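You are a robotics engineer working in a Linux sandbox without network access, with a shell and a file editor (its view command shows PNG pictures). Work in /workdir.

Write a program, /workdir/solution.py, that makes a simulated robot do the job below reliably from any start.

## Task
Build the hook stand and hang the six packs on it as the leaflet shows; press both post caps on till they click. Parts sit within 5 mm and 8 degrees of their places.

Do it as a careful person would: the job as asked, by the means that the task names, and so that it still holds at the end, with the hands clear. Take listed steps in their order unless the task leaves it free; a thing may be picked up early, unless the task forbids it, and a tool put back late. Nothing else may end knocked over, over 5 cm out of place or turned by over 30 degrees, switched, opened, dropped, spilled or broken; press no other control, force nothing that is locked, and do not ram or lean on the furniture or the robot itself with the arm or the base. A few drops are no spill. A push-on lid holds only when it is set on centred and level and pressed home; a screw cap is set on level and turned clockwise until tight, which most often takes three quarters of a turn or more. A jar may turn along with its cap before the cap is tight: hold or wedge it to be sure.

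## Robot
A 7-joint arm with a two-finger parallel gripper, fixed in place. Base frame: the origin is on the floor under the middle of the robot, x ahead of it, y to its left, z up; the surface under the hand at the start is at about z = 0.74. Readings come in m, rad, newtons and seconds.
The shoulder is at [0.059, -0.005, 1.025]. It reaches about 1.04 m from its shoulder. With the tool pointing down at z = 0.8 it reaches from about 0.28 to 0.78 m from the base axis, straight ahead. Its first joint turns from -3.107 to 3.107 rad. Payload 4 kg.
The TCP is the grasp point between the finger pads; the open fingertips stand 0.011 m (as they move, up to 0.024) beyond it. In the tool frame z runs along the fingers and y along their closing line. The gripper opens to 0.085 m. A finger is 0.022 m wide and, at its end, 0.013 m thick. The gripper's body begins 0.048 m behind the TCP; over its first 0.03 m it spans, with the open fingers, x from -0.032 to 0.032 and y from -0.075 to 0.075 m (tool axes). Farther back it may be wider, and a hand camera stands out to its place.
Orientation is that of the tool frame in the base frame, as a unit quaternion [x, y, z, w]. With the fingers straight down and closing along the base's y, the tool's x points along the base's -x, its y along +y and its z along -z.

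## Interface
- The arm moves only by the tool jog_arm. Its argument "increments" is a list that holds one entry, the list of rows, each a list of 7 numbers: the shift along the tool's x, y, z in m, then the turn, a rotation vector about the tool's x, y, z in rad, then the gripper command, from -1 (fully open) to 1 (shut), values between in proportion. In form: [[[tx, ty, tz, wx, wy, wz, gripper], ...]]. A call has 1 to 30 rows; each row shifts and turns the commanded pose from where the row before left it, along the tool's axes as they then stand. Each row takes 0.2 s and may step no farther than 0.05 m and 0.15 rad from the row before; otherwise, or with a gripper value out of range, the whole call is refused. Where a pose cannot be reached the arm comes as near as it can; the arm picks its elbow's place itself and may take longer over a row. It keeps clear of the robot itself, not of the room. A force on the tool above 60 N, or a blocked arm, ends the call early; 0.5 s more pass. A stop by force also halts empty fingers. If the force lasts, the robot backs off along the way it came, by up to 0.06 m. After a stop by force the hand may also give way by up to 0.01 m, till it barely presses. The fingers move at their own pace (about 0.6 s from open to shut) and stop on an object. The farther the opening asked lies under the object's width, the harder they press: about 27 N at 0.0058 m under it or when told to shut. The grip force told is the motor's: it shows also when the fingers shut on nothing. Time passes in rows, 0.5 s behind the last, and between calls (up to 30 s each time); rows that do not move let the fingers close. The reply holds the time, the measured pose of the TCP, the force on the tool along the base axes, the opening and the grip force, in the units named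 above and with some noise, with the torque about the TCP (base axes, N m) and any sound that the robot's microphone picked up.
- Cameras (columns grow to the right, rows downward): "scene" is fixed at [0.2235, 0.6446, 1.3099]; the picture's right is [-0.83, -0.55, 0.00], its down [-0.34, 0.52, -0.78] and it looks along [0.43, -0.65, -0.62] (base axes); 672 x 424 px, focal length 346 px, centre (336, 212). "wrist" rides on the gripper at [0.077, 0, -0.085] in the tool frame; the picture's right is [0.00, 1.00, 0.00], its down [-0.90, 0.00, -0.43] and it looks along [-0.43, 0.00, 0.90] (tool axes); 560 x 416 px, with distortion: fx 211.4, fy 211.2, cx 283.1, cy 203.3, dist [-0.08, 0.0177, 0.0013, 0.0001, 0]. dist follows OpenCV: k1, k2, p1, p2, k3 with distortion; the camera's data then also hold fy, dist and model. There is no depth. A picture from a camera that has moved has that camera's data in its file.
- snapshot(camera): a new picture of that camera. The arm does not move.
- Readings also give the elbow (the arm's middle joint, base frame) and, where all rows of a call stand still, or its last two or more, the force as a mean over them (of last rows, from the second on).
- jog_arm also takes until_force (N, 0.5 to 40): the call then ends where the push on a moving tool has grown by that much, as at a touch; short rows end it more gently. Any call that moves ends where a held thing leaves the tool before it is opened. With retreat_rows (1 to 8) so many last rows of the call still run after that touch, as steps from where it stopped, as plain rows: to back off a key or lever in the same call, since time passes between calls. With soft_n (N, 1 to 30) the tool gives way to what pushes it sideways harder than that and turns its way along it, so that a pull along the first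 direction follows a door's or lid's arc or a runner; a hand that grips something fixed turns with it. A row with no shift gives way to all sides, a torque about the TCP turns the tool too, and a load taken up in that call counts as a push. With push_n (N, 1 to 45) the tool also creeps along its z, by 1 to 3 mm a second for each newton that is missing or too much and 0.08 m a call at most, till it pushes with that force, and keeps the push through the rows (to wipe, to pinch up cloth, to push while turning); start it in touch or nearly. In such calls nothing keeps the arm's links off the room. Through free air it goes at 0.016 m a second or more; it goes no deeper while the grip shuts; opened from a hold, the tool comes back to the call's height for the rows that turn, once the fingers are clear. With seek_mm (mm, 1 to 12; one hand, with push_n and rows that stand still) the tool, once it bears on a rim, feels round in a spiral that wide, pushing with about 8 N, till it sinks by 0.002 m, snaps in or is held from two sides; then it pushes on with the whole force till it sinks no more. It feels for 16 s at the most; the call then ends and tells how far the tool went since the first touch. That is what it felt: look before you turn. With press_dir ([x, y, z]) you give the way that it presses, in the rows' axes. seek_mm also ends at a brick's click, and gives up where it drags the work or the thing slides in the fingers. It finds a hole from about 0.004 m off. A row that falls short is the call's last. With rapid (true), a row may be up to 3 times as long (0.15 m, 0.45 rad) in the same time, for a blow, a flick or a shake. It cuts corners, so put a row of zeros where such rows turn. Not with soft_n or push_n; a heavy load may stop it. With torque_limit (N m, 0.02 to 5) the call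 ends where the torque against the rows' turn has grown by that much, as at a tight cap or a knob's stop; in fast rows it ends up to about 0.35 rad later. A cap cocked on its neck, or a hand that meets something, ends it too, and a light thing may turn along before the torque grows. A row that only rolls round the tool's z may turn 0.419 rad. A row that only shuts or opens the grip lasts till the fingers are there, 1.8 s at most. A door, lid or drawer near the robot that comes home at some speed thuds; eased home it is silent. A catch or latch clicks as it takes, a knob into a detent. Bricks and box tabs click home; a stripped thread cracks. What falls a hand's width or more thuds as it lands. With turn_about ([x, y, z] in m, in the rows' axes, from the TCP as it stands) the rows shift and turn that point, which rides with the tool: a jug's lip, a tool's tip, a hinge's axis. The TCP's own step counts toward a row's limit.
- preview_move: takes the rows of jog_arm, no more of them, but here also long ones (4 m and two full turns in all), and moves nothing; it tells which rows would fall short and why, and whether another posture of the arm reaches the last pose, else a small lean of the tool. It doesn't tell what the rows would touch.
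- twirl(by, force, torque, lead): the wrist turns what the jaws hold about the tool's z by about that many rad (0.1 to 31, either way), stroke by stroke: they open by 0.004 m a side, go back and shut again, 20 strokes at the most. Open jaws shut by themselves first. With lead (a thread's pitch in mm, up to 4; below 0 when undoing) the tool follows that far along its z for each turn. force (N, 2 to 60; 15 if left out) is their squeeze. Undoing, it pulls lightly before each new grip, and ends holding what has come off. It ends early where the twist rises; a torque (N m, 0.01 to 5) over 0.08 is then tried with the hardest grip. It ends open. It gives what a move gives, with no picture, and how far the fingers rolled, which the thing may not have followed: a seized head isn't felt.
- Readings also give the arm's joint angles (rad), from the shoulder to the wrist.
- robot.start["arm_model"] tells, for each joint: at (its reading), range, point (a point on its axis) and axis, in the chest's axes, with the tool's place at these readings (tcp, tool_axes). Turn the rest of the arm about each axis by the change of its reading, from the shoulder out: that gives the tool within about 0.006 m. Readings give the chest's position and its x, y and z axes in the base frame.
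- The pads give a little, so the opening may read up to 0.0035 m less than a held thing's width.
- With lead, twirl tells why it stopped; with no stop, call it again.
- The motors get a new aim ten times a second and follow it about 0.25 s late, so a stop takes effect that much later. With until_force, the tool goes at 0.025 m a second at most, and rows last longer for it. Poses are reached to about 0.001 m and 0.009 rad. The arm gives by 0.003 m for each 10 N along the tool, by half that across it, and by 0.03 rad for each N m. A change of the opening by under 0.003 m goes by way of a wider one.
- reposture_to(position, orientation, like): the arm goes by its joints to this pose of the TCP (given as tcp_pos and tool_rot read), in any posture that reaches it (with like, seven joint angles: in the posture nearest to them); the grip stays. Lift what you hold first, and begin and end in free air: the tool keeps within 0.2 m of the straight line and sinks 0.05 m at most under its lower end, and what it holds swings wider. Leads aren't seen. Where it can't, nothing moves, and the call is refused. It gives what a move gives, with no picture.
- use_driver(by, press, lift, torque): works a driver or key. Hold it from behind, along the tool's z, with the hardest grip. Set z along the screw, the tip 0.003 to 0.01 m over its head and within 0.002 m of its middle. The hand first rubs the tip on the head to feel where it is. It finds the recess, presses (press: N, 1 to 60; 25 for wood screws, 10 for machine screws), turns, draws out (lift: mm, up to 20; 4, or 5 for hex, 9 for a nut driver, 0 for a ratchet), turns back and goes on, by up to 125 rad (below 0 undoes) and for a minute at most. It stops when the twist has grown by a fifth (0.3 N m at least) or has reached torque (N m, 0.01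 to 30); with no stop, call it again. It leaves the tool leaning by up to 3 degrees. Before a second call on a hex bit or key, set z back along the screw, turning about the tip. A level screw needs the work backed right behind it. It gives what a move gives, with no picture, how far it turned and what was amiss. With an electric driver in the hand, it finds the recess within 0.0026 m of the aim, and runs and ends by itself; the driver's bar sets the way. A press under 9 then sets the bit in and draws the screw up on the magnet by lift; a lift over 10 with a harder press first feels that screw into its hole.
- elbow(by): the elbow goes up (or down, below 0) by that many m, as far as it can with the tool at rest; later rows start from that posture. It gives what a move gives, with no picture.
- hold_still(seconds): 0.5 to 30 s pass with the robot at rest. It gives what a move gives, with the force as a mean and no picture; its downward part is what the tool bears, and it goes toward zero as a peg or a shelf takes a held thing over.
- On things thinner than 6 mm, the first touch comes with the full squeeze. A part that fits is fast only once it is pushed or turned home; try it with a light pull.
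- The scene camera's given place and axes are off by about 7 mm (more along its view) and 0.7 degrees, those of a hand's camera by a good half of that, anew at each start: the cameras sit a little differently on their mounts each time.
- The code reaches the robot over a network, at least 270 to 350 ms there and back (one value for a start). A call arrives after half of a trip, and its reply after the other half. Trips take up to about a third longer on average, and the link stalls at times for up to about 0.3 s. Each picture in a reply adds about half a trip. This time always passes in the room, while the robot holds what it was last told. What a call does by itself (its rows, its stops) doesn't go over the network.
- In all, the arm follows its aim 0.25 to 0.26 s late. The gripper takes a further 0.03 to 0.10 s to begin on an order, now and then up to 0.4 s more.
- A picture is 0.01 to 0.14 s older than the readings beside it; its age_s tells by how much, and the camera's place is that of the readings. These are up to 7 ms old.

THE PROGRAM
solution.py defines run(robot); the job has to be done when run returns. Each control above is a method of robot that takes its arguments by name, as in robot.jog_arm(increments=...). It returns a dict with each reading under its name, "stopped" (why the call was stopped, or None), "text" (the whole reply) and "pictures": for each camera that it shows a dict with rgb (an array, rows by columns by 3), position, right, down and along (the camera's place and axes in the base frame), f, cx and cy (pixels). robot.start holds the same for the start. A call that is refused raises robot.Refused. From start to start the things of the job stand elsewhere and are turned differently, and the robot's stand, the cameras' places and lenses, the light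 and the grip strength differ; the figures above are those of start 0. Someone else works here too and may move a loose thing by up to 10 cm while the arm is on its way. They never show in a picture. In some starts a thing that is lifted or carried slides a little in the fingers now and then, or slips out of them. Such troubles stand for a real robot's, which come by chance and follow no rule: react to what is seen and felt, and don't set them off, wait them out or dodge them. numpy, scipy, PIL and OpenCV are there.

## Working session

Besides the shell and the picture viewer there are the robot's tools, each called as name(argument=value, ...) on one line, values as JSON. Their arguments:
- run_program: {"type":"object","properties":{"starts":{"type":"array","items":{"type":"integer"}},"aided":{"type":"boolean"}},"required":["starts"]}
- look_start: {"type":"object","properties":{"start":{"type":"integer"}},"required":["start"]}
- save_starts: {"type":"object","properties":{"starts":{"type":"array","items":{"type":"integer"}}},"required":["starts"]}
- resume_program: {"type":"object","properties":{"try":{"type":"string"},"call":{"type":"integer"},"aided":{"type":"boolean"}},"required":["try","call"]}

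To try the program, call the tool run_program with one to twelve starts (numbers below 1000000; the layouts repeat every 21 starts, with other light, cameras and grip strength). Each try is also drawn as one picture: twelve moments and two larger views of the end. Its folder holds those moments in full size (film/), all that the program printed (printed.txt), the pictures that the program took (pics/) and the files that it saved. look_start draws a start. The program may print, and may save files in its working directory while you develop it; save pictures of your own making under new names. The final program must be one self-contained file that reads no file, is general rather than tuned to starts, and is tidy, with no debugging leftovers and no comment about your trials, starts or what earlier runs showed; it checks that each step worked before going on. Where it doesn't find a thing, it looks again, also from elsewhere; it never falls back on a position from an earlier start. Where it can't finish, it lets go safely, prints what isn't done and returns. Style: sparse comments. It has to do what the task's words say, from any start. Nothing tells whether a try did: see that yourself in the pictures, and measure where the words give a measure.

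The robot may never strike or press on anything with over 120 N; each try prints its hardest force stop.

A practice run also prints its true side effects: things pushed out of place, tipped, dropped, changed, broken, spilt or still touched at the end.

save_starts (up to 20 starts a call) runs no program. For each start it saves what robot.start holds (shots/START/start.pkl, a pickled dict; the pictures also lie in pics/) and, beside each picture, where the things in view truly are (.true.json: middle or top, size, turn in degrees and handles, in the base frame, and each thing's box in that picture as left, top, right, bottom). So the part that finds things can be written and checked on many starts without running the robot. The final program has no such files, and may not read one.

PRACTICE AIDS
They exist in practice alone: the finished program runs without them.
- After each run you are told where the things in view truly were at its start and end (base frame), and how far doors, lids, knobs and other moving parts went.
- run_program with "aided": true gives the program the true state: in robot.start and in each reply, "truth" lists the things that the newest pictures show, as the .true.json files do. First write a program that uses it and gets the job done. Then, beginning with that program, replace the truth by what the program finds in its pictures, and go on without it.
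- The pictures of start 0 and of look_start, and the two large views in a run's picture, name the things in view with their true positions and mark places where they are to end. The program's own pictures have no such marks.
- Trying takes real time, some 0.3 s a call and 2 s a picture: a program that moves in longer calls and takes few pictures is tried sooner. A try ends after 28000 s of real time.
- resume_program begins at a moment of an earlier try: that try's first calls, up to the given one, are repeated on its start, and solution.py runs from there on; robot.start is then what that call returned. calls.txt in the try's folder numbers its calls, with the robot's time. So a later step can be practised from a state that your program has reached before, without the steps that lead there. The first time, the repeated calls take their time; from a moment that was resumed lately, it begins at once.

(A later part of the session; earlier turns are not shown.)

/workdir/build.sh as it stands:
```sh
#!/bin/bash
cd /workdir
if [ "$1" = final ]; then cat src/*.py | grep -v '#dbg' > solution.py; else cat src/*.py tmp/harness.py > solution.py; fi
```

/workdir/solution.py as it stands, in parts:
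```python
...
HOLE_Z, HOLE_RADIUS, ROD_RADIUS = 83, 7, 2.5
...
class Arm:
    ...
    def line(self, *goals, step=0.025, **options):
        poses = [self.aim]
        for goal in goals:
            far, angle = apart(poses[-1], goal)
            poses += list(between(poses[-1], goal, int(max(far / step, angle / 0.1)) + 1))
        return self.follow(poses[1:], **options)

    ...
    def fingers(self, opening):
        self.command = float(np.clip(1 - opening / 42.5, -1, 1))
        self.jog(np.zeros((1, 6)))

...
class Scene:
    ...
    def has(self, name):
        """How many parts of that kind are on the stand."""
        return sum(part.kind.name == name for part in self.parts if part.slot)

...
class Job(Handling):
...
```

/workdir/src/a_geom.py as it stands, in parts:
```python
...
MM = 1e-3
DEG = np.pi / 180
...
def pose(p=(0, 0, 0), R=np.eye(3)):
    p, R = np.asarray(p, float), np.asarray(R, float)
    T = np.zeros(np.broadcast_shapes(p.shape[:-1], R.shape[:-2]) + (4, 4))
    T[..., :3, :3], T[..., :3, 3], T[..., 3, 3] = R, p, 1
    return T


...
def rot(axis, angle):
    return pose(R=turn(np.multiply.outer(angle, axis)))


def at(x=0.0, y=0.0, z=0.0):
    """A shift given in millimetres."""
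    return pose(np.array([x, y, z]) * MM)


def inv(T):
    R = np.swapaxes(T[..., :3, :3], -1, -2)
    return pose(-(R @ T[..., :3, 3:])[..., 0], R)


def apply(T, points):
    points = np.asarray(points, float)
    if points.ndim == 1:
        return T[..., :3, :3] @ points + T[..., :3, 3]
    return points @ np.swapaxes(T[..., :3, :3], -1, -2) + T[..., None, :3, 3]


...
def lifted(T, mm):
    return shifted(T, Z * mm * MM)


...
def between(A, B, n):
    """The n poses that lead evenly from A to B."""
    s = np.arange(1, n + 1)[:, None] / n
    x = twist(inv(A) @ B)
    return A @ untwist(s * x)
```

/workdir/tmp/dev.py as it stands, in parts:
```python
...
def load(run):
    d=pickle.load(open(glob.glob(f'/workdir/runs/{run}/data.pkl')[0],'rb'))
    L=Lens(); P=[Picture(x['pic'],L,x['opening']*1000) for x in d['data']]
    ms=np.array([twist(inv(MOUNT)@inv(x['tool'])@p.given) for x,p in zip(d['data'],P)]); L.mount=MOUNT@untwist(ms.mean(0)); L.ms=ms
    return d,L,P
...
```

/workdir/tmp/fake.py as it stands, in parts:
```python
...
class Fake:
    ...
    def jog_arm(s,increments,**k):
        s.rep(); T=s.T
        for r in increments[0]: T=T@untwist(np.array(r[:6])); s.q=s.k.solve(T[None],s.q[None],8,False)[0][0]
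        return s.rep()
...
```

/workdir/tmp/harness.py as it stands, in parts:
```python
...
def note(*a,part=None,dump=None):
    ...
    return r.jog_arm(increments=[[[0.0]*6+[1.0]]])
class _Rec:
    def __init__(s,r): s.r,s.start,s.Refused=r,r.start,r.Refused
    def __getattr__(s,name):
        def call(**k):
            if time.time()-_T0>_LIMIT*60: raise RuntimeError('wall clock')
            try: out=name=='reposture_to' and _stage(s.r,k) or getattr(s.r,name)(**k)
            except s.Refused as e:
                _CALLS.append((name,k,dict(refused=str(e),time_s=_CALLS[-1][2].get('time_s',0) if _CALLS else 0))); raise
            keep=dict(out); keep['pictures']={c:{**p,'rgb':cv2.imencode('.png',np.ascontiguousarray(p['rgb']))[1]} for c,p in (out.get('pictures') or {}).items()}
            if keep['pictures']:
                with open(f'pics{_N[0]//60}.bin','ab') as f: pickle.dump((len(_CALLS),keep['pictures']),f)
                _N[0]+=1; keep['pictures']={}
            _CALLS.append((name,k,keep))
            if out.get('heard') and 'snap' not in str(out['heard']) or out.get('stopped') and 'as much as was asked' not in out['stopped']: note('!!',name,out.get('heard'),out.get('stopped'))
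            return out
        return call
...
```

View /workdir/runs/025_start190/film.png

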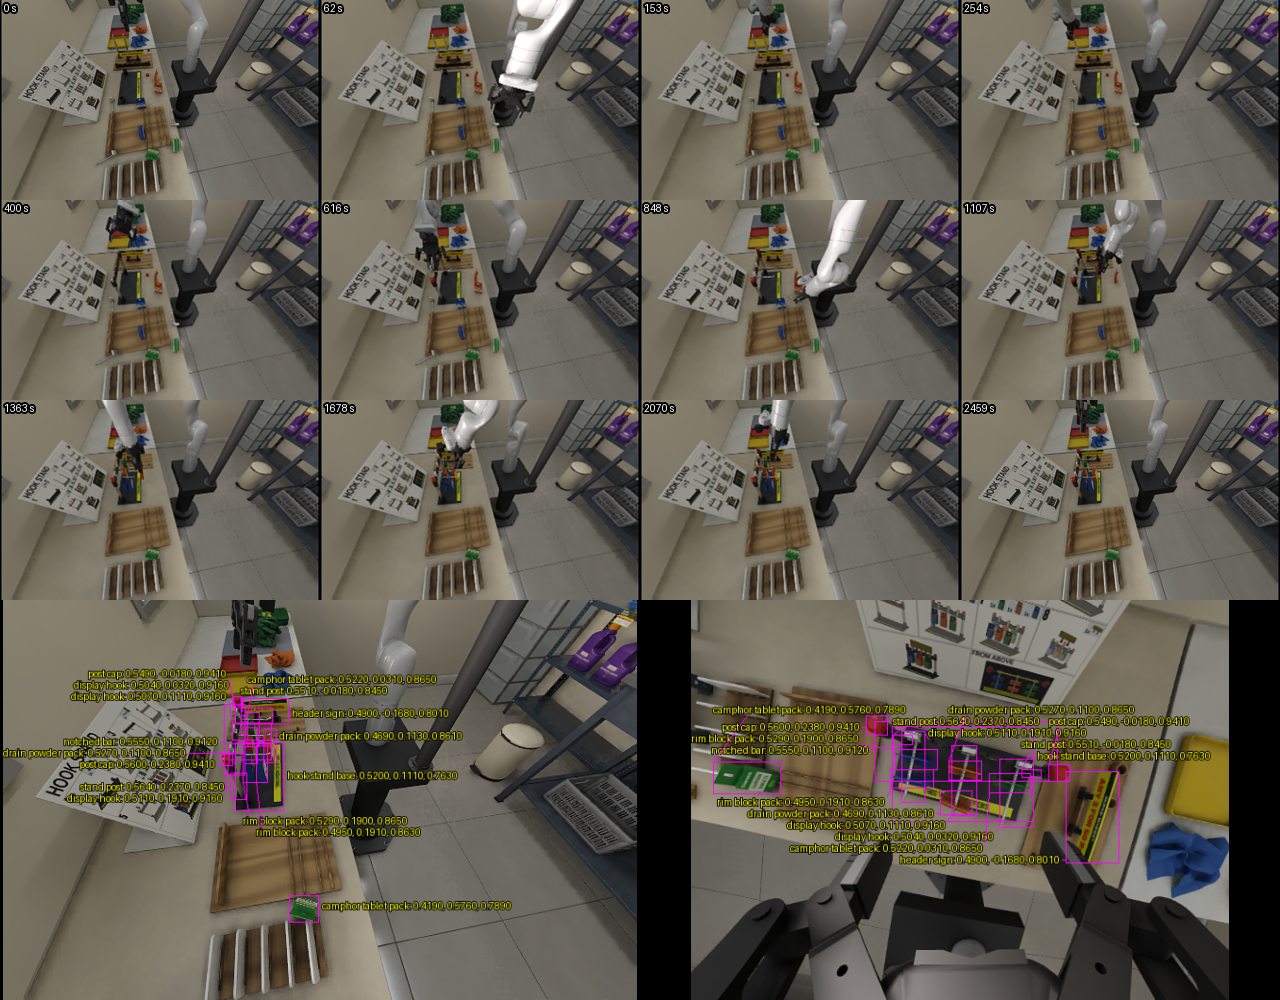

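```bash
cd /workdir && cp tmp/harness.py tmp/harness_clean.py && python3 - <<'E'
s=open('tmp/harness.py').read()
add='''
_thread=Job.thread; _RODS=[0]
def _thread2(self,tools):
    R=random.SystemRandom(); arm=self.arm; front=self.has('blue')+self.has('orange')+self.has('green')>=3
    if _RODS[0]>=2 or R.random()>(0.5 if front else 0.22): return _thread(self,tools)
    _RODS[0]+=1; mode=R.choice('aaabbc'); hole=at(z=HOLE_Z)
    def yawed(T,deg):
        p=pose(apply(T@arm.load[1],Z*HOLE_Z*MM)); return p@rot(Z,deg*DEG)@inv(p)@T
    if mode=='b':
        way=[T for a,b in zip(tools[1:3],tools[2:4]) for T in between(a,b,4)]; k=R.randrange(1,len(way))
        arm.line(tools[1],*way[:k+1],until_force=3,step=0.005); note('STAGED','rod drop',k)
        c=arm.command; arm.robot.jog_arm(increments=[[[0.0]*6+[float(np.clip(1-(arm.opening+20)/42.5,-1,1))]]*4])
        arm.robot.jog_arm(increments=[[[0.0,0.0,-0.012,0.0,0.0,0.0,float(np.clip(1-(arm.opening+20)/42.5,-1,1))]]*3]); arm.aim=arm.aim@at(z=-36)
        arm.fingers(0); return False
    ok=_thread(self,tools)
    if not ok: return ok
    deg=R.choice((-1,1))*(R.uniform(15,30) if mode=='a' else R.uniform(9,16)); share=R.uniform(.5,1)
    T=between(tools[3],tools[2],20)[int(share*19)] if mode=='a' else tools[3]
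    note('STAGED','rod',mode,deg,share)
    arm.line(tools[3],T,yawed(T,deg),lifted(yawed(T,deg),-3),until_force=4,step=0.005)
    return True
Job.thread=_thread2
'''
s=s.replace('class _Rec:',add.lstrip('\n')+'class _Rec:')
open('tmp/harness.py','w').write(s)
E
grep -n "def between" -A8 src/a_geom.py; ./build.sh && python3 -c "import ast;ast.parse(open('solution.py').read())"
```

```text
89:def between(A, B, n):
90-    """The n poses that lead evenly from A to B."""
91-    s = np.arange(1, n + 1)[:, None] / n
92-    x = twist(inv(A) @ B)
93-    return A @ untwist(s * x)
94-
```

run_program(starts=[195,196,197,198,199,200,201,202,203,211], aided=true)

```text
start 195: the program ran to its end; ended at 2363 s after 1106 calls; force stops 0; side effects: none; picture: runs/027_start195/film.png
truly, at the start (base frame, m): hook stand base middle [0.377, 0.461, 0.763], turned -46.0 degrees; notched bar middle [0.481, 0.276, 0.763], turned 45.0 degrees; stand post middle [0.602, 0.211, 0.845], turned -45.0 degrees; stand post middle [0.659, 0.267, 0.845], turned -45.0 degrees; display hook middle [0.101, 0.739, 0.766], turned 91.0 degrees; rim block pack middle [0.235, 0.617, 0.797], turned -101.0 degrees; rim block pack middle [0.192, 0.685, 0.797], turned -68.0 degrees; display hook middle [0.202, 0.816, 0.75], turned -56.0 degrees; drain powder pack middle [0.271, 0.29, 0.789], turned 129.0 degrees; drain powder pack middle [0.261, 0.391, 0.789], turned 88.0 degrees; display hook middle [0.54, 0.461, 0.758], turned 57.0 degrees; camphor tablet pack middle [0.163, 0.363, 0.789], turned 53.0 degrees; camphor tablet pack middle [0.12, 0.433, 0.789], turned 14.0 degrees; header sign middle [0.527, 0.23, 0.801], turned 45.0 degrees; post cap middle [0.626, 0.109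, 0.75], turned -13.0 degrees; post cap middle [0.46, 0.021, 0.75], turned -128.0 degrees
truly, at the end (base frame, m): hook stand base middle [0.377, 0.461, 0.763], turned -46.0 degrees; notched bar middle [0.403, 0.486, 0.912], turned 134.0 degrees; stand post middle [0.494, 0.396, 0.845], turned 29.0 degrees; stand post middle [0.315, 0.579, 0.845], turned 30.0 degrees; display hook middle [0.314, 0.509, 0.916], turned -46.0 degrees; rim block pack middle [0.303, 0.498, 0.863], turned 134.0 degrees; rim block pack middle [0.326, 0.522, 0.865], turned -46.0 degrees; display hook middle [0.425, 0.395, 0.916], turned -46.0 degrees; drain powder pack middle [0.359, 0.443, 0.863], turned 134.0 degrees; drain powder pack middle [0.382, 0.466, 0.865], turned 134.0 degrees; display hook middle [0.369, 0.453, 0.916], turned -46.0 degrees; camphor tablet pack middle [0.439, 0.408, 0.865], turned -46.0 degrees; camphor tablet pack middle [0.415, 0.385, 0.863], turned -46.0 degrees; header sign middle [0.402, 0.484, 0.948], turned 134.0 degrees; post cap middle [0.492, 0.394, 0.941], turned 31.0 degrees; post cap middle [0.314, 0.578, 0.941], turned -117.0 degrees
Setback at 1657 s: the fingers did not get hold of the part.
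Setback at 1748 s: the fingers did not get hold of the part.
Setback at 1838 s: the fingers did not get hold of the part.

start 196: the program ran to its end; ended at 1942 s after 929 calls; force stops 0; side effects: none; picture: runs/027_start196/film.png
truly, at the start (base frame, m): hook stand base middle [0.388, -0.265, 0.763], turned -133.0 degrees; notched bar middle [0.205, -0.41, 0.763], turned -45.0 degrees; stand post middle [0.14, -0.532, 0.845], turned -135.0 degrees; stand post middle [0.196, -0.588, 0.845], turned -135.0 degrees; display hook middle [0.547, -0.069, 0.766], turned 124.0 degrees; rim block pack middle [0.323, -0.03, 0.789], turned 89.0 degrees; rim block pack middle [0.478, 0.129, 0.789], turned 6.0 degrees; display hook middle [0.769, -0.096, 0.758], turned -39.0 degrees; drain powder pack middle [0.17, -0.183, 0.789], turned 118.0 degrees; drain powder pack middle [0.578, 0.17, 0.789], turned 110.0 degrees; display hook middle [0.599, -0.126, 0.766], turned 114.0 degrees; camphor tablet pack middle [0.339, -0.109, 0.789], turned 50.0 degrees; camphor tablet pack middle [0.58, -0.254, 0.793], turned 63.0 degrees; header sign middle [0.159, -0.456, 0.801], turned -45.0 degrees; post cap middle [-0.03, -0.442, 0.75], turned 86.0 degrees; post cap middle [0.133, -0.241, 0.75], turned 71.0 degrees
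truly, at the end (base frame, m): hook stand base middle [0.388, -0.265, 0.763], turned -133.0 degrees; notched bar middle [0.413, -0.288, 0.912], turned 47.0 degrees; stand post middle [0.502, -0.196, 0.845], turned -43.0 degrees; stand post middle [0.329, -0.384, 0.845], turned -133.0 degrees; display hook middle [0.377, -0.256, 0.916], turned -133.0 degrees; rim block pack middle [0.421, -0.187, 0.863], turned 47.0 degrees; rim block pack middle [0.446, -0.21, 0.865], turned -133.0 degrees; display hook middle [0.324, -0.314, 0.916], turned -133.0 degrees; drain powder pack middle [0.367, -0.246, 0.862], turned 47.0 degrees; drain powder pack middle [0.391, -0.269, 0.865], turned 47.0 degrees; display hook middle [0.432, -0.197, 0.916], turned -133.0 degrees; camphor tablet pack middle [0.313, -0.304, 0.862], turned -134.0 degrees; camphor tablet pack middle [0.337, -0.327, 0.865], turned 47.0 degrees; header sign middle [0.411, -0.287, 0.948], turned 47.0 degrees; post cap middle [0.499, -0.193, 0.941], turned -143.0 degrees; post cap middle [0.326, -0.382, 0.941], turned 154.0 degrees
Setback at 486 s: the fingers did not get hold of the part.
Setback at 1330 s: the part left the fingers.

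start 197: the program ran to its end; ended at 2174 s after 1006 calls; force stops 0; side effects: none; picture: runs/027_start197/film.png
truly, at the start (base frame, m): hook stand base middle [0.44, 0.121, 0.763], turned -67.0 degrees; notched bar middle [0.435, -0.095, 0.763], turned 0.0 degrees; stand post middle [0.475, -0.227, 0.845], turned -90.0 degrees; stand post middle [0.555, -0.227, 0.845], turned -90.0 degrees; display hook middle [0.592, 0.471, 0.765], turned 8.0 degrees; rim block pack middle [0.237, 0.207, 0.789], turned 97.0 degrees; rim block pack middle [0.687, 0.4, 0.789], turned 56.0 degrees; display hook middle [0.616, 0.163, 0.758], turned 5.0 degrees; drain powder pack middle [0.544, 0.538, 0.797], turned -90.0 degrees; drain powder pack middle [0.426, 0.433, 0.797], turned -69.0 degrees; display hook middle [0.401, 0.564, 0.758], turned -93.0 degrees; camphor tablet pack middle [0.475, 0.345, 0.797], turned 71.0 degrees; camphor tablet pack middle [0.28, 0.132, 0.789], turned -98.0 degrees; header sign middle [0.435, -0.16, 0.801], turned 0.0 degrees; post cap middle [0.255, 0.006, 0.75], turned -48.0 degrees; post cap middle [0.345, -0.316, 0.75], turned 113.0 degrees
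truly, at the end (base frame, m): hook stand base middle [0.44, 0.121, 0.763], turned -67.0 degrees; notched bar middle [0.472, 0.135, 0.912], turned 114.0 degrees; stand post middle [0.423, 0.253, 0.845], turned 23.0 degrees; stand post middle [0.526, 0.019, 0.845], turned -51.0 degrees; display hook middle [0.428, 0.116, 0.916], turned -66.0 degrees; rim block pack middle [0.413, 0.196, 0.865], turned -66.0 degrees; rim block pack middle [0.383, 0.182, 0.863], turned -66.0 degrees; display hook middle [0.396, 0.188, 0.916], turned -66.0 degrees; drain powder pack middle [0.412, 0.108, 0.862], turned -66.0 degrees; drain powder pack middle [0.446, 0.124, 0.865], turned -66.0 degrees; display hook middle [0.461, 0.043, 0.916], turned -66.0 degrees; camphor tablet pack middle [0.476, 0.049, 0.865], turned 114.0 degrees; camphor tablet pack middle [0.447, 0.037, 0.863], turned -67.0 degrees; header sign middle [0.47, 0.133, 0.948], turned 114.0 degrees; post cap middle [0.524, 0.018, 0.941], turned 14.0 degrees; post cap middle [0.42, 0.252, 0.941], turned -114.0 degrees
Setback at 734 s: the fingers did not get hold of the part.

start 198: the program ran to its end; ended at 64 s after 35 calls; force stops 0; side effects: none; picture: runs/027_start198/film.png
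truly, at the start (base frame, m): hook stand base middle [0.548, 0.154, 0.763], turned -91.0 degrees; notched bar middle [0.383, 0.149, 0.755], turned -110.0 degrees; stand post middle [0.511, -0.18, 0.845], turned -91.0 degrees; stand post middle [0.591, -0.182, 0.845], turned -91.0 degrees; display hook middle [0.685, 0.482, 0.758], turned -11.0 degrees; rim block pack middle [0.324, 0.331, 0.789], turned -99.0 degrees; rim block pack middle [0.539, 0.52, 0.797], turned 178.0 degrees; display hook middle [0.677, 0.634, 0.758], turned 164.0 degrees; drain powder pack middle [0.314, 0.631, 0.789], turned 132.0 degrees; drain powder pack middle [0.469, 0.471, 0.797], turned -48.0 degrees; display hook middle [0.571, 0.434, 0.766], turned 149.0 degrees; camphor tablet pack middle [0.391, 0.557, 0.797], turned -96.0 degrees; camphor tablet pack middle [0.29, 0.487, 0.789], turned 82.0 degrees; header sign middle [0.472, -0.112, 0.801], turned -1.0 degrees; post cap middle [0.735, -0.084, 0.75], turned -75.0 degrees; post cap middle [0.465, -0.172, 0.758], turned -21.0 degrees
truly, at the end (base frame, m): hook stand base middle [0.548, 0.154, 0.763], turned -91.0 degrees; notched bar middle [0.383, 0.149, 0.755], turned -110.0 degrees; stand post middle [0.511, -0.18, 0.845], turned -91.0 degrees; stand post middle [0.591, -0.182, 0.845], turned -91.0 degrees; display hook middle [0.685, 0.482, 0.758], turned -11.0 degrees; rim block pack middle [0.324, 0.331, 0.789], turned -99.0 degrees; rim block pack middle [0.539, 0.52, 0.797], turned 178.0 degrees; display hook middle [0.677, 0.634, 0.758], turned 164.0 degrees; drain powder pack middle [0.314, 0.631, 0.789], turned 132.0 degrees; drain powder pack middle [0.469, 0.471, 0.797], turned -48.0 degrees; display hook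 middle [0.571, 0.434, 0.766], turned 149.0 degrees; camphor tablet pack middle [0.391, 0.557, 0.797], turned -96.0 degrees; camphor tablet pack middle [0.29, 0.487, 0.789], turned 82.0 degrees; header sign middle [0.472, -0.112, 0.801], turned -1.0 degrees; post cap middle [0.735, -0.084, 0.75], turned -75.0 degrees; post cap middle [0.465, -0.172, 0.758], turned -21.0 degrees
Stopped: the tray, the board and the leaflet are not all to be seen. Not done: a post, a post, the notched bar, a post cap, a post cap, a hook, a hook, a hook, the rear blue pack, the rear orange pack, the rear green pack, the front blue pack, the front orange pack, the front green pack, the header sign

start 199: the program ran to its end; ended at 1990 s after 901 calls; force stops 0; side effects: none; picture: runs/027_start199/film.png
truly, at the start (base frame, m): hook stand base middle [0.457, 0.009, 0.763], turned 95.0 degrees; notched bar middle [0.535, -0.195, 0.763], turned 0.0 degrees; stand post middle [0.575, -0.327, 0.845], turned -90.0 degrees; stand post middle [0.655, -0.327, 0.845], turned -90.0 degrees; display hook middle [0.434, 0.268, 0.761], turned -68.0 degrees; rim block pack middle [0.531, 0.374, 0.797], turned -97.0 degrees; rim block pack middle [0.646, 0.158, 0.789], turned 70.0 degrees; display hook middle [0.58, 0.319, 0.766], turned -1.0 degrees; drain powder pack middle [0.637, 0.02, 0.789], turned 113.0 degrees; drain powder pack middle [0.337, 0.303, 0.789], turned 96.0 degrees; display hook middle [0.739, 0.313, 0.758], turned -5.0 degrees; camphor tablet pack middle [0.56, 0.23, 0.797], turned 126.0 degrees; camphor tablet pack middle [0.355, 0.502, 0.789], turned -72.0 degrees; header sign middle [0.535, -0.26, 0.801], turned 0.0 degrees; post cap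 middle [0.651, -0.09, 0.75], turned -172.0 degrees; post cap middle [0.471, -0.401, 0.75], turned -148.0 degrees
truly, at the end (base frame, m): hook stand base middle [0.457, 0.009, 0.763], turned 95.0 degrees; notched bar middle [0.423, 0.006, 0.912], turned 95.0 degrees; stand post middle [0.431, -0.122, 0.845], turned -55.0 degrees; stand post middle [0.409, 0.133, 0.845], turned -118.0 degrees; display hook middle [0.464, 0.089, 0.916], turned 95.0 degrees; rim block pack middle [0.458, -0.071, 0.865], turned -85.0 degrees; rim block pack middle [0.492, -0.068, 0.863], turned 82.0 degrees; display hook middle [0.478, -0.069, 0.916], turned 95.0 degrees; drain powder pack middle [0.452, 0.008, 0.865], turned 95.0 degrees; drain powder pack middle [0.337, 0.303, 0.789], turned 96.0 degrees; display hook middle [0.471, 0.01, 0.916], turned 95.0 degrees; camphor tablet pack middle [0.56, 0.23, 0.797], turned 126.0 degrees; camphor tablet pack middle [0.445, 0.087, 0.865], turned 95.0 degrees; header sign middle [0.534, -0.259, 0.801], turned 0.0 degrees; post cap middle [0.434, -0.122, 0.941], turned 179.0 degrees; post cap middle [0.412, 0.134, 0.941], turned -54.0 degrees
Setback at 1226 s: the fingers did not get hold of the part.
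Setback at 1321 s: the fingers did not get hold of the part.
Setback at 1417 s: the fingers did not get hold of the part.
Setback at 1522 s: the fingers did not get hold of the part.
Setback at 1618 s: the fingers did not get hold of the part.
Setback at 1710 s: the fingers did not get hold of the part.
Setback at 1805 s: the fingers did not get hold of the part.
Setback at 1909 s: the fingers did not get hold of the part.
Stopped: the fingers did not get hold of the part. Not done: the front blue pack, the front orange pack, the front green pack, the header sign

start 200: the program ran to its end; ended at 2051 s after 957 calls; force stops 0; side effects: none; picture: runs/027_start200/film.png
truly, at the start (base frame, m): hook stand base middle [0.605, 0.129, 0.763], turned -93.0 degrees; notched bar middle [0.559, -0.1, 0.763], turned -4.0 degrees; stand post middle [0.589, -0.235, 0.845], turned -94.0 degrees; stand post middle [0.669, -0.241, 0.845], turned -94.0 degrees; display hook middle [0.748, 0.54, 0.758], turned 75.0 degrees; rim block pack middle [0.466, 0.197, 0.789], turned -109.0 degrees; rim block pack middle [0.715, 0.346, 0.794], turned 3.0 degrees; display hook middle [0.713, 0.44, 0.762], turned -138.0 degrees; drain powder pack middle [0.627, 0.396, 0.797], turned 110.0 degrees; drain powder pack middle [0.351, 0.436, 0.789], turned 96.0 degrees; display hook middle [0.591, 0.477, 0.766], turned 71.0 degrees; camphor tablet pack middle [0.724, 0.615, 0.789], turned 24.0 degrees; camphor tablet pack middle [0.409, 0.176, 0.789], turned 99.0 degrees; header sign middle [0.554, -0.165, 0.801], turned -4.0 degrees; post cap middle [0.378, 0.087, 0.75], turned 20.0 degrees; post cap middle [0.436, -0.322, 0.75], turned 16.0 degrees
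truly, at the end (base frame, m): hook stand base middle [0.605, 0.129, 0.763], turned -93.0 degrees; notched bar middle [0.641, 0.128, 0.912], turned 87.0 degrees; stand post middle [0.65, 0.255, 0.845], turned -4.0 degrees; stand post middle [0.636, 0.0, 0.845], turned -77.0 degrees; display hook middle [0.593, 0.131, 0.916], turned -93.0 degrees; rim block pack middle [0.615, 0.209, 0.865], turned -93.0 degrees; rim block pack middle [0.58, 0.211, 0.863], turned 87.0 degrees; display hook middle [0.589, 0.05, 0.916], turned -93.0 degrees; drain powder pack middle [0.613, 0.13, 0.865], turned 88.0 degrees; drain powder pack middle [0.577, 0.131, 0.863], turned 87.0 degrees; display hook middle [0.596, 0.21, 0.916], turned -93.0 degrees; camphor tablet pack middle [0.575, 0.051, 0.863], turned -93.0 degrees; camphor tablet pack middle [0.606, 0.049, 0.865], turned -93.0 degrees; header sign middle [0.638, 0.128, 0.948], turned 87.0 degrees; post cap middle [0.646, 0.256, 0.941], turned -48.0 degrees; post cap middle [0.634, 0.0, 0.941], turned 41.0 degrees

start 201: the program ran to its end; ended at 2016 s after 927 calls; force stops 0; side effects: none; picture: runs/027_start201/film.png
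truly, at the start (base frame, m): hook stand base middle [0.519, 0.065, 0.763], turned -77.0 degrees; notched bar middle [0.435, -0.145, 0.763], turned 0.0 degrees; stand post middle [0.475, -0.277, 0.845], turned -90.0 degrees; stand post middle [0.555, -0.277, 0.845], turned -90.0 degrees; display hook middle [0.536, 0.471, 0.766], turned 122.0 degrees; rim block pack middle [0.358, 0.1, 0.789], turned 12.0 degrees; rim block pack middle [0.289, 0.535, 0.789], turned -177.0 degrees; display hook middle [0.249, 0.45, 0.758], turned -174.0 degrees; drain powder pack middle [0.275, 0.041, 0.789], turned 121.0 degrees; drain powder pack middle [0.329, 0.162, 0.789], turned 110.0 degrees; display hook middle [0.662, 0.384, 0.758], turned 72.0 degrees; camphor tablet pack middle [0.347, 0.444, 0.797], turned 86.0 degrees; camphor tablet pack middle [0.422, 0.317, 0.797], turned -157.0 degrees; header sign middle [0.435, -0.21, 0.801], turned 0.0 degrees; post cap middle [0.68, -0.217, 0.75], turned -158.0 degrees; post cap middle [0.295, -0.08, 0.75], turned -35.0 degrees
truly, at the end (base frame, m): hook stand base middle [0.519, 0.065, 0.763], turned -77.0 degrees; notched bar middle [0.552, 0.073, 0.912], turned 103.0 degrees; stand post middle [0.585, -0.051, 0.845], turned -77.0 degrees; stand post middle [0.525, 0.198, 0.845], turned 13.0 degrees; display hook middle [0.486, 0.141, 0.916], turned -77.0 degrees; rim block pack middle [0.472, 0.137, 0.862], turned -76.0 degrees; rim block pack middle [0.504, 0.145, 0.865], turned 104.0 degrees; display hook middle [0.505, 0.062, 0.916], turned -77.0 degrees; drain powder pack middle [0.491, 0.059, 0.862], turned -77.0 degrees; drain powder pack middle [0.524, 0.067, 0.865], turned 104.0 degrees; display hook middle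 [0.524, -0.016, 0.916], turned -77.0 degrees; camphor tablet pack middle [0.542, -0.011, 0.865], turned 103.0 degrees; camphor tablet pack middle [0.509, -0.019, 0.862], turned 103.0 degrees; header sign middle [0.549, 0.071, 0.948], turned 103.0 degrees; post cap middle [0.581, -0.052, 0.941], turned -85.0 degrees; post cap middle [0.522, 0.197, 0.941], turned 58.0 degrees
Setback at 567 s: the part does not go in.

start 202: the program ran to its end; ended at 2022 s after 943 calls; force stops 0; side effects: none; picture: runs/027_start202/film.png
truly, at the start (base frame, m): hook stand base middle [0.505, 0.18, 0.763], turned -88.0 degrees; notched bar middle [0.463, -0.022, 0.763], turned 174.0 degrees; stand post middle [0.484, -0.178, 0.845], turned -89.0 degrees; stand post middle [0.564, -0.178, 0.845], turned -89.0 degrees; display hook middle [0.288, 0.296, 0.746], turned -77.0 degrees; rim block pack middle [0.42, 0.613, 0.793], turned 134.0 degrees; rim block pack middle [0.705, 0.425, 0.789], turned -158.0 degrees; display hook middle [0.502, 0.547, 0.766], turned -113.0 degrees; drain powder pack middle [0.251, 0.451, 0.789], turned 89.0 degrees; drain powder pack middle [0.696, 0.536, 0.789], turned -50.0 degrees; display hook middle [0.283, 0.192, 0.758], turned -99.0 degrees; camphor tablet pack middle [0.525, 0.476, 0.797], turned 119.0 degrees; camphor tablet pack middle [0.365, 0.088, 0.789], turned 114.0 degrees; header sign middle [0.444, -0.112, 0.801], turned 1.0 degrees; post cap middle [0.464, -0.254, 0.75], turned -147.0 degrees; post cap middle [0.365, -0.212, 0.758], turned -154.0 degrees
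truly, at the end (base frame, m): hook stand base middle [0.505, 0.18, 0.763], turned -88.0 degrees; notched bar middle [0.539, 0.181, 0.912], turned -88.0 degrees; stand post middle [0.547, 0.053, 0.845], turned -88.0 degrees; stand post middle [0.537, 0.309, 0.845], turned 2.0 degrees; display hook middle [0.491, 0.179, 0.916], turned -88.0 degrees; rim block pack middle [0.473, 0.257, 0.862], turned 92.0 degrees; rim block pack middle [0.506, 0.258, 0.865], turned -87.0 degrees; display hook middle [0.494, 0.098, 0.916], turned -88.0 degrees; drain powder pack middle [0.51, 0.179, 0.865], turned 93.0 degrees; drain powder pack middle [0.476, 0.178, 0.862], turned -88.0 degrees; display hook middle [0.488, 0.258, 0.916], turned -88.0 degrees; camphor tablet pack middle [0.511, 0.099, 0.865], turned 92.0 degrees; camphor tablet pack middle [0.479, 0.098, 0.862], turned -88.0 degrees; header sign middle [0.537, 0.18, 0.948], turned 92.0 degrees; post cap middle [0.534, 0.308, 0.941], turned -54.0 degrees; post cap middle [0.543, 0.053, 0.941], turned -77.0 degrees
Setback at 1180 s: the part left the fingers.

start 203: the program ran to its end; ended at 2614 s after 1185 calls; force stops 0; side effects: none; picture: runs/027_start203/film.png
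truly, at the start (base frame, m): hook stand base middle [0.555, 0.056, 0.763], turned 164.0 degrees; notched bar middle [0.529, -0.358, 0.755], turned 169.0 degrees; stand post middle [0.588, -0.275, 0.845], turned -90.0 degrees; stand post middle [0.668, -0.275, 0.845], turned -90.0 degrees; display hook middle [0.566, 0.247, 0.75], turned 32.0 degrees; rim block pack middle [0.444, 0.383, 0.797], turned 83.0 degrees; rim block pack middle [0.529, 0.352, 0.797], turned 174.0 degrees; display hook middle [0.717, 0.374, 0.762], turned -58.0 degrees; drain powder pack middle [0.396, 0.551, 0.789], turned 168.0 degrees; drain powder pack middle [0.348, 0.393, 0.789], turned -2.0 degrees; display hook middle [0.455, 0.306, 0.762], turned 82.0 degrees; camphor tablet pack middle [0.749, 0.516, 0.75], turned -69.0 degrees; camphor tablet pack middle [0.355, 0.291, 0.789], turned 98.0 degrees; header sign middle [0.548, -0.208, 0.801], turned 0.0 degrees; post cap middle [0.359, -0.12, 0.75], turned 2.0 degrees; post cap middle [0.572, -0.165, 0.758], turned 72.0 degrees
truly, at the end (base frame, m): hook stand base middle [0.555, 0.056, 0.763], turned 164.0 degrees; notched bar middle [0.545, 0.023, 0.912], turned 164.0 degrees; stand post middle [0.421, 0.056, 0.845], turned -76.0 degrees; stand post middle [0.667, -0.016, 0.845], turned -76.0 degrees; display hook middle [0.559, 0.069, 0.916], turned 164.0 degrees; rim block pack middle [0.631, 0.028, 0.865], turned 163.0 degrees; rim block pack middle [0.64, 0.062, 0.862], turned 173.0 degrees; display hook middle [0.481, 0.092, 0.916], turned 164.0 degrees; drain powder pack middle [0.396, 0.551, 0.789], turned 168.0 degrees; drain powder pack middle [0.555, 0.053, 0.865], turned -17.0 degrees; display hook middle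 [0.636, 0.046, 0.916], turned 164.0 degrees; camphor tablet pack middle [0.749, 0.516, 0.75], turned -69.0 degrees; camphor tablet pack middle [0.476, 0.074, 0.865], turned 163.0 degrees; header sign middle [0.548, -0.208, 0.801], turned 0.0 degrees; post cap middle [0.422, 0.06, 0.941], turned 28.0 degrees; post cap middle [0.668, -0.012, 0.941], turned 99.0 degrees
Setback at 621 s: the fingers did not get hold of the part.
Setback at 1124 s: the part left the fingers.
Setback at 1912 s: the fingers did not get hold of the part.
Setback at 2004 s: the fingers did not get hold of the part.
Setback at 2107 s: the fingers did not get hold of the part.
Setback at 2204 s: the fingers did not get hold of the part.
Setback at 2305 s: the fingers did not get hold of the part.
Setback at 2402 s: the fingers did not get hold of the part.
Setback at 2509 s: the fingers did not get hold of the part.
Setback at 2602 s: the fingers did not get hold of the part.
Stopped: the fingers did not get hold of the part. Not done: the front blue pack, the front orange pack, the front green pack, the header sign

start 211: the program ran to its end; ended at 2678 s after 1252 calls; force stops 0; side effects: none; picture: runs/027_start211/film.png
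truly, at the start (base frame, m): hook stand base middle [0.52, 0.111, 0.763], turned -93.0 degrees; notched bar middle [0.494, -0.103, 0.763], turned -3.0 degrees; stand post middle [0.526, -0.237, 0.845], turned -93.0 degrees; stand post middle [0.606, -0.242, 0.845], turned -93.0 degrees; display hook middle [0.271, 0.396, 0.746], turned -99.0 degrees; rim block pack middle [0.452, 0.296, 0.789], turned 180.0 degrees; rim block pack middle [0.461, 0.47, 0.797], turned 96.0 degrees; display hook middle [0.631, 0.268, 0.761], turned -176.0 degrees; drain powder pack middle [0.33, 0.086, 0.789], turned -111.0 degrees; drain powder pack middle [0.333, 0.195, 0.789], turned 154.0 degrees; display hook middle [0.635, 0.554, 0.761], turned 110.0 degrees; camphor tablet pack middle [0.419, 0.576, 0.789], turned -24.0 degrees; camphor tablet pack middle [0.306, 0.556, 0.789], turned 80.0 degrees; header sign middle [0.49, -0.168, 0.801], turned -3.0 degrees; post cap middle [0.39, 0.019, 0.75], turned 179.0 degrees; post cap middle [0.347, -0.32, 0.75], turned 168.0 degrees
truly, at the end (base frame, m): hook stand base middle [0.52, 0.111, 0.763], turned -93.0 degrees; notched bar middle [0.555, 0.109, 0.912], turned 87.0 degrees; stand post middle [0.564, 0.237, 0.845], turned -30.0 degrees; stand post middle [0.551, -0.018, 0.845], turned -48.0 degrees; display hook middle [0.511, 0.192, 0.916], turned -93.0 degrees; rim block pack middle [0.531, 0.191, 0.865], turned -92.0 degrees; rim block pack middle [0.497, 0.192, 0.863], turned 87.0 degrees; display hook middle [0.507, 0.112, 0.916], turned -93.0 degrees; drain powder pack middle [0.495, 0.113, 0.863], turned -93.0 degrees; drain powder pack middle [0.527, 0.111, 0.865], turned 88.0 degrees; display hook middle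 [0.503, 0.031, 0.916], turned -93.0 degrees; camphor tablet pack middle [0.488, 0.032, 0.863], turned 88.0 degrees; camphor tablet pack middle [0.521, 0.03, 0.865], turned 87.0 degrees; header sign middle [0.553, 0.109, 0.948], turned 87.0 degrees; post cap middle [0.549, -0.018, 0.941], turned -144.0 degrees; post cap middle [0.561, 0.237, 0.941], turned -90.0 degrees
Setback at 561 s: the part left the fingers.
Setback at 1338 s: the part left the fingers.
Setback at 1559 s: the part left the fingers.
Setback at 1876 s: no free way for the arm.
Setback at 1970 s: a pack hangs out of place.
Setback at 2350 s: the part cannot be put there as it is held.
```

```bash
cd /workdir && cat runs/027_start198/log.txt | cut -c1-200 | head -30; for s in 195 196 197 199 200 201 202 203 211; do echo == $s; grep -h "STAGED\|TROUBLE\|!!\|nudge \|blocked" runs/027_start$s/log.txt | cut -c1-150 | head -14; done
```

```text
4 7s c3 w0 base 0.63 
13 24s c4 w0 fixtures 0.94 0.14 
22 41s c6 w1 fixtures 0.93 0.15 
31 57s c7 w1 fixtures 0.91 0.16 
31 57s c7 w1 STOPPED Traceback (most recent call last): |   File "solution.py", line 2612, in run |     job.survey() |     ~~~~~~~~~~^^ |   File "solution.py", line 1697, in survey |     raise Trouble
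35 64s c7 w1 end MB 186 
== 195
388 844s c63 w11 blocked hook inf None 
388 844s c74 w11 nudge hook 13.36 [0.074 -0.031 0.000] 
624 1405s c107 w17 STAGED rod a 27.58 0.63 
716 1596s c118 w20 STAGED rod c 9.01 0.89 
749 1657s c121 w20 TROUBLE the fingers did not get hold of the part None 
793 1748s c129 w21 TROUBLE the fingers did not get hold of the part None 
838 1838s c134 w22 TROUBLE the fingers did not get hold of the part None 
== 196
223 486s c50 w7 TROUBLE the fingers did not get hold of the part None 
446 972s c78 w12 STAGED rod a 29.76 0.66 
617 1325s c102 w16 STAGED rod drop 1 
620 1330s c102 w16 TROUBLE the part left the fingers None 
== 197
275 597s c60 w8 !! jog_arm thud None 
345 734s c66 w10 TROUBLE the fingers did not get hold of the part None 
524 1152s c96 w15 STAGED rod a -26.60 0.91 
821 1786s c142 w23 STAGED rod a -17.38 0.79 
== 199
521 1155s c78 w14 STAGED rod c -15.60 0.86 
554 1226s c83 w15 TROUBLE the fingers did not get hold of the part None 
599 1321s c90 w16 TROUBLE the fingers did not get hold of the part None 
642 1417s c98 w17 TROUBLE the fingers did not get hold of the part None 
687 1522s c105 w18 TROUBLE the fingers did not get hold of the part None 
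731 1618s c110 w19 TROUBLE the fingers did not get hold of the part None 
775 1710s c115 w20 TROUBLE the fingers did not get hold of the part None 
819 1805s c121 w21 TROUBLE the fingers did not get hold of the part None 
864 1909s c127 w22 TROUBLE the fingers did not get hold of the part None 
== 200
494 1080s c73 w13 STAGED rod c -12.84 0.52 
698 1524s c100 w18 STAGED rod a -26.50 0.63 
== 201
235 567s c47 w8 TROUBLE the part does not go in None 
609 1352s c98 w17 STAGED rod a 17.49 0.69 
746 1640s c115 w21 STAGED rod c -14.20 0.85 
== 202
457 986s c74 w12 STAGED rod a 25.43 0.73 
545 1176s c85 w14 STAGED rod drop 2 
548 1180s c85 w14 TROUBLE the part left the fingers None 
== 203
289 621s c56 w8 TROUBLE the fingers did not get hold of the part None 
519 1124s c84 w14 TROUBLE the part left the fingers None 
760 1636s c122 w20 STAGED rod a 28.80 0.82 
854 1849s c135 w22 STAGED rod c 11.80 0.97 
885 1912s c138 w23 TROUBLE the fingers did not get hold of the part None 
926 2004s c143 w24 TROUBLE the fingers did not get hold of the part None 
967 2107s c149 w25 TROUBLE the fingers did not get hold of the part None 
1010 2204s c154 w26 TROUBLE the fingers did not get hold of the part None 
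1051 2305s c161 w27 TROUBLE the fingers did not get hold of the part None 
1094 2402s c168 w28 TROUBLE the fingers did not get hold of the part None 
1137 2509s c174 w29 TROUBLE the fingers did not get hold of the part None 
1178 2602s c181 w30 TROUBLE the fingers did not get hold of the part None 
== 211
260 561s c50 w7 !! reposture_to thud the held thing left the tool; the commanded pose is now the measured one 
260 561s c50 w7 TROUBLE the part left the fingers the held thing left the tool; the commanded pose is now the measured one 
605 1333s c99 w16 STAGED rod drop 4 
608 1338s c99 w16 TROUBLE the part left the fingers None 
717 1559s c114 w18 !! reposture_to None the held thing left the tool; the commanded pose is now the measured one 
717 1559s c114 w18 TROUBLE the part left the fingers the held thing left the tool; the commanded pose is now the measured one 
860 1868s c132 w22 STAGED rod drop 6 
865 1876s c135 w22 TROUBLE no free way for the arm stopped in row 3: the force on the tool changed by as much as was asked; the commanded pose now lie
915 1970s c146 w23 TROUBLE a pack hangs out of place None 
1092 2350s c166 w28 TROUBLE the part cannot be put there as it is held None 
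```

```bash
cd /workdir && cat tmp/dev.py | head -70
```

```text
import sys,glob,pickle,json,time,os
import numpy as np,cv2
for f in sorted(glob.glob('/workdir/src/*.py')): exec(compile(open(f).read(),f,'exec'))
BASE_LOOKS=[(BASE,'dark'),(STRIP,'yellow')]
def tpose(t,shape):
    R=rot(Z,t['yaw']*DEG); return pose(t['centre'])@R@pose(-shape.centre)
def load(run):
    d=pickle.load(open(glob.glob(f'/workdir/runs/{run}/data.pkl')[0],'rb'))
    L=Lens(); P=[Picture(x['pic'],L,x['opening']*1000) for x in d['data']]
    ms=np.array([twist(inv(MOUNT)@inv(x['tool'])@p.given) for x,p in zip(d['data'],P)]); L.mount=MOUNT@untwist(ms.mean(0)); L.ms=ms
    return d,L,P
def draw(im,pic,shape,T,s=1,col=(255,0,255),colour=None,off=(0,0)):
    pts,sl,o,st=edge_matches(shape,colour,T,pic,2)
    for (u,v),q in zip((pic.pixels(pts)+.5-off)*s-.5,st): cv2.circle(im,(int(u*16),int(v*16)),12,col if q>.1 else (0,255,255),-1,16,4)
def wire(im,pic,solids,T,s=1,col=(255,0,255),off=(0,0)):
    for so in solids:
        for a,b,n,m in so.edges:
            if n@m>0.9: continue
            uv=(pic.pixels(apply(T,np.linspace(a,b,8)))+.5-off)*s-.5; uv=uv[(np.abs(uv)<4000).all(1)]
            if len(uv)>1: cv2.polylines(im,[(uv*16).astype(np.int32)],False,col,1,16,4)
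def big(pic,s): return cv2.resize(pic.raw,None,fx=s,fy=s,interpolation=cv2.INTER_CUBIC)
def crop(pic,items,size=400,pad=1.3,wires=False,gamma=1):
    sh,T=items[0][:2]; uv=pic.pixels(apply(T,sh.corners)); uv=uv[(np.abs(uv)<2000).all(1)]
    if not len(uv): return np.zeros((size,size,3),np.uint8)
    c=(uv.min(0)+uv.max(0))/2; w=min(max(np.ptp(uv,axis=0).max()*pad,30),560); s=size/w; off=c-w/2
    im=cv2.warpAffine(pic.raw,np.array([[s,0,(.5-off[0])*s-.5],[0,s,(.5-off[1])*s-.5]]),(size,size),flags=cv2.INTER_CUBIC)
    if gamma!=1: im=(255*(im/255.)**gamma).astype(np.uint8)
    for it in items:
        if wires or not hasattr(it[0],'edge'): wire(im,pic,it[0].solids,it[1],s,off=off)
        else: draw(im,pic,it[0],it[1],s,colour=it[2] if len(it)>2 else None,off=off)
    return im
def tile(ims,n,f='/workdir/tmp/a.png'):
    h=max(i.shape[0] for i in ims); w=max(i.shape[1] for i in ims); M=np.zeros((-(-len(ims)//n)*h,n*w,3),np.uint8)
    for k,i in enumerate(ims): M[k//n*h:k//n*h+i.shape[0],k%n*w:k%n*w+i.shape[1]]=i
    cv2.imwrite(f,M[:,:,::-1])
def fpic(f,L=None,op=85):
    j=json.load(open(f.replace('.png','.json'))); j['rgb']=cv2.imread(f)[:,:,::-1]; return Picture(j,L or Lens(),op)
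np.set_printoptions(suppress=True,precision=3,linewidth=170)
RUNS=(0,1,2,3,5,7,10,14,15,17,18,20)
def things(d):
    th={}
    for tl in [d['truth']]+[x['truth'] for x in d['data']]:
        for t in tl:
            for k in th:
                if k[0]==t['name'] and np.linalg.norm(np.array(k[1])-t['centre'])<0.006: break
            else: th[t['name'],tuple(t['centre'])]=t
    return list(th.values())
COL={'rim block pack':'blue','drain powder pack':'orange','camphor tablet pack':'green'}
def prep(n,cal=True):
    d,L,P=load(f'007_start{n}'); th=things(d)
    B=[tpose(t,BASE) for t in th if 'base' in t['name']][0]
    balance(L,P,Area(dict(pickle.load(open(f'/workdir/tmp/found{n}.pkl','rb')))['tray'],(-0.2, 0.18), (-0.76, -0.12)).points(3))
    f=f'/workdir/tmp/fix{n}.pkl'
    if cal:
        if not os.path.exists(f):
            B,=calibrate(L,[(BASE_LOOKS,B)],[p for p in P if np.linalg.norm(p.T[:3,3]-B[:3,3])<.56]); pickle.dump((L.fix,B),open(f,'wb'))
        L.fix,B=pickle.load(open(f,'rb'))
    return d,L,P,th,B
NAME={'base':'hook stand base','post':'stand post','bar':'notched bar','cap':'post cap','hook':'display hook','sign':'header sign',**{v:k for k,v in COL.items()}}
def err(kind,T,th):
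    c=apply(T,kind.body.centre); ts=[t for t in th if t['name']==NAME[kind.name]]
    if not ts: return '?'
    t=min(ts,key=lambda t:np.linalg.norm(c-t['centre'])); e=(c-t['centre'])*1000
    if np.linalg.norm(e)>40: return 'FALSE'+str((c*1000).round().astype(int))
    return f"{e[0]:.0f},{e[1]:.0f},{e[2]:.0f} t{np.arccos(np.clip(T[2,2],-1,1))/DEG:.0f}/{t['tilt']:.0f}"
def zoom(p,c,mm,size,img=None):
    uv=p.pixels(np.array([c]))[0]; w=211*mm*MM/np.linalg.norm(p.T[:3,3]-c); s=size/w; off=uv-w/2
    img=np.clip(p.raw*p.lens.gain,0,255).astype(np.uint8) if img is None else img
    return cv2.warpAffine(img,np.array([[s,0,(.5-off[0])*s-.5],[0,s,(.5-off[1])*s-.5]]),(size,size),flags=cv2.INTER_CUBIC),s,off
note=lambda *a,**k:None
```

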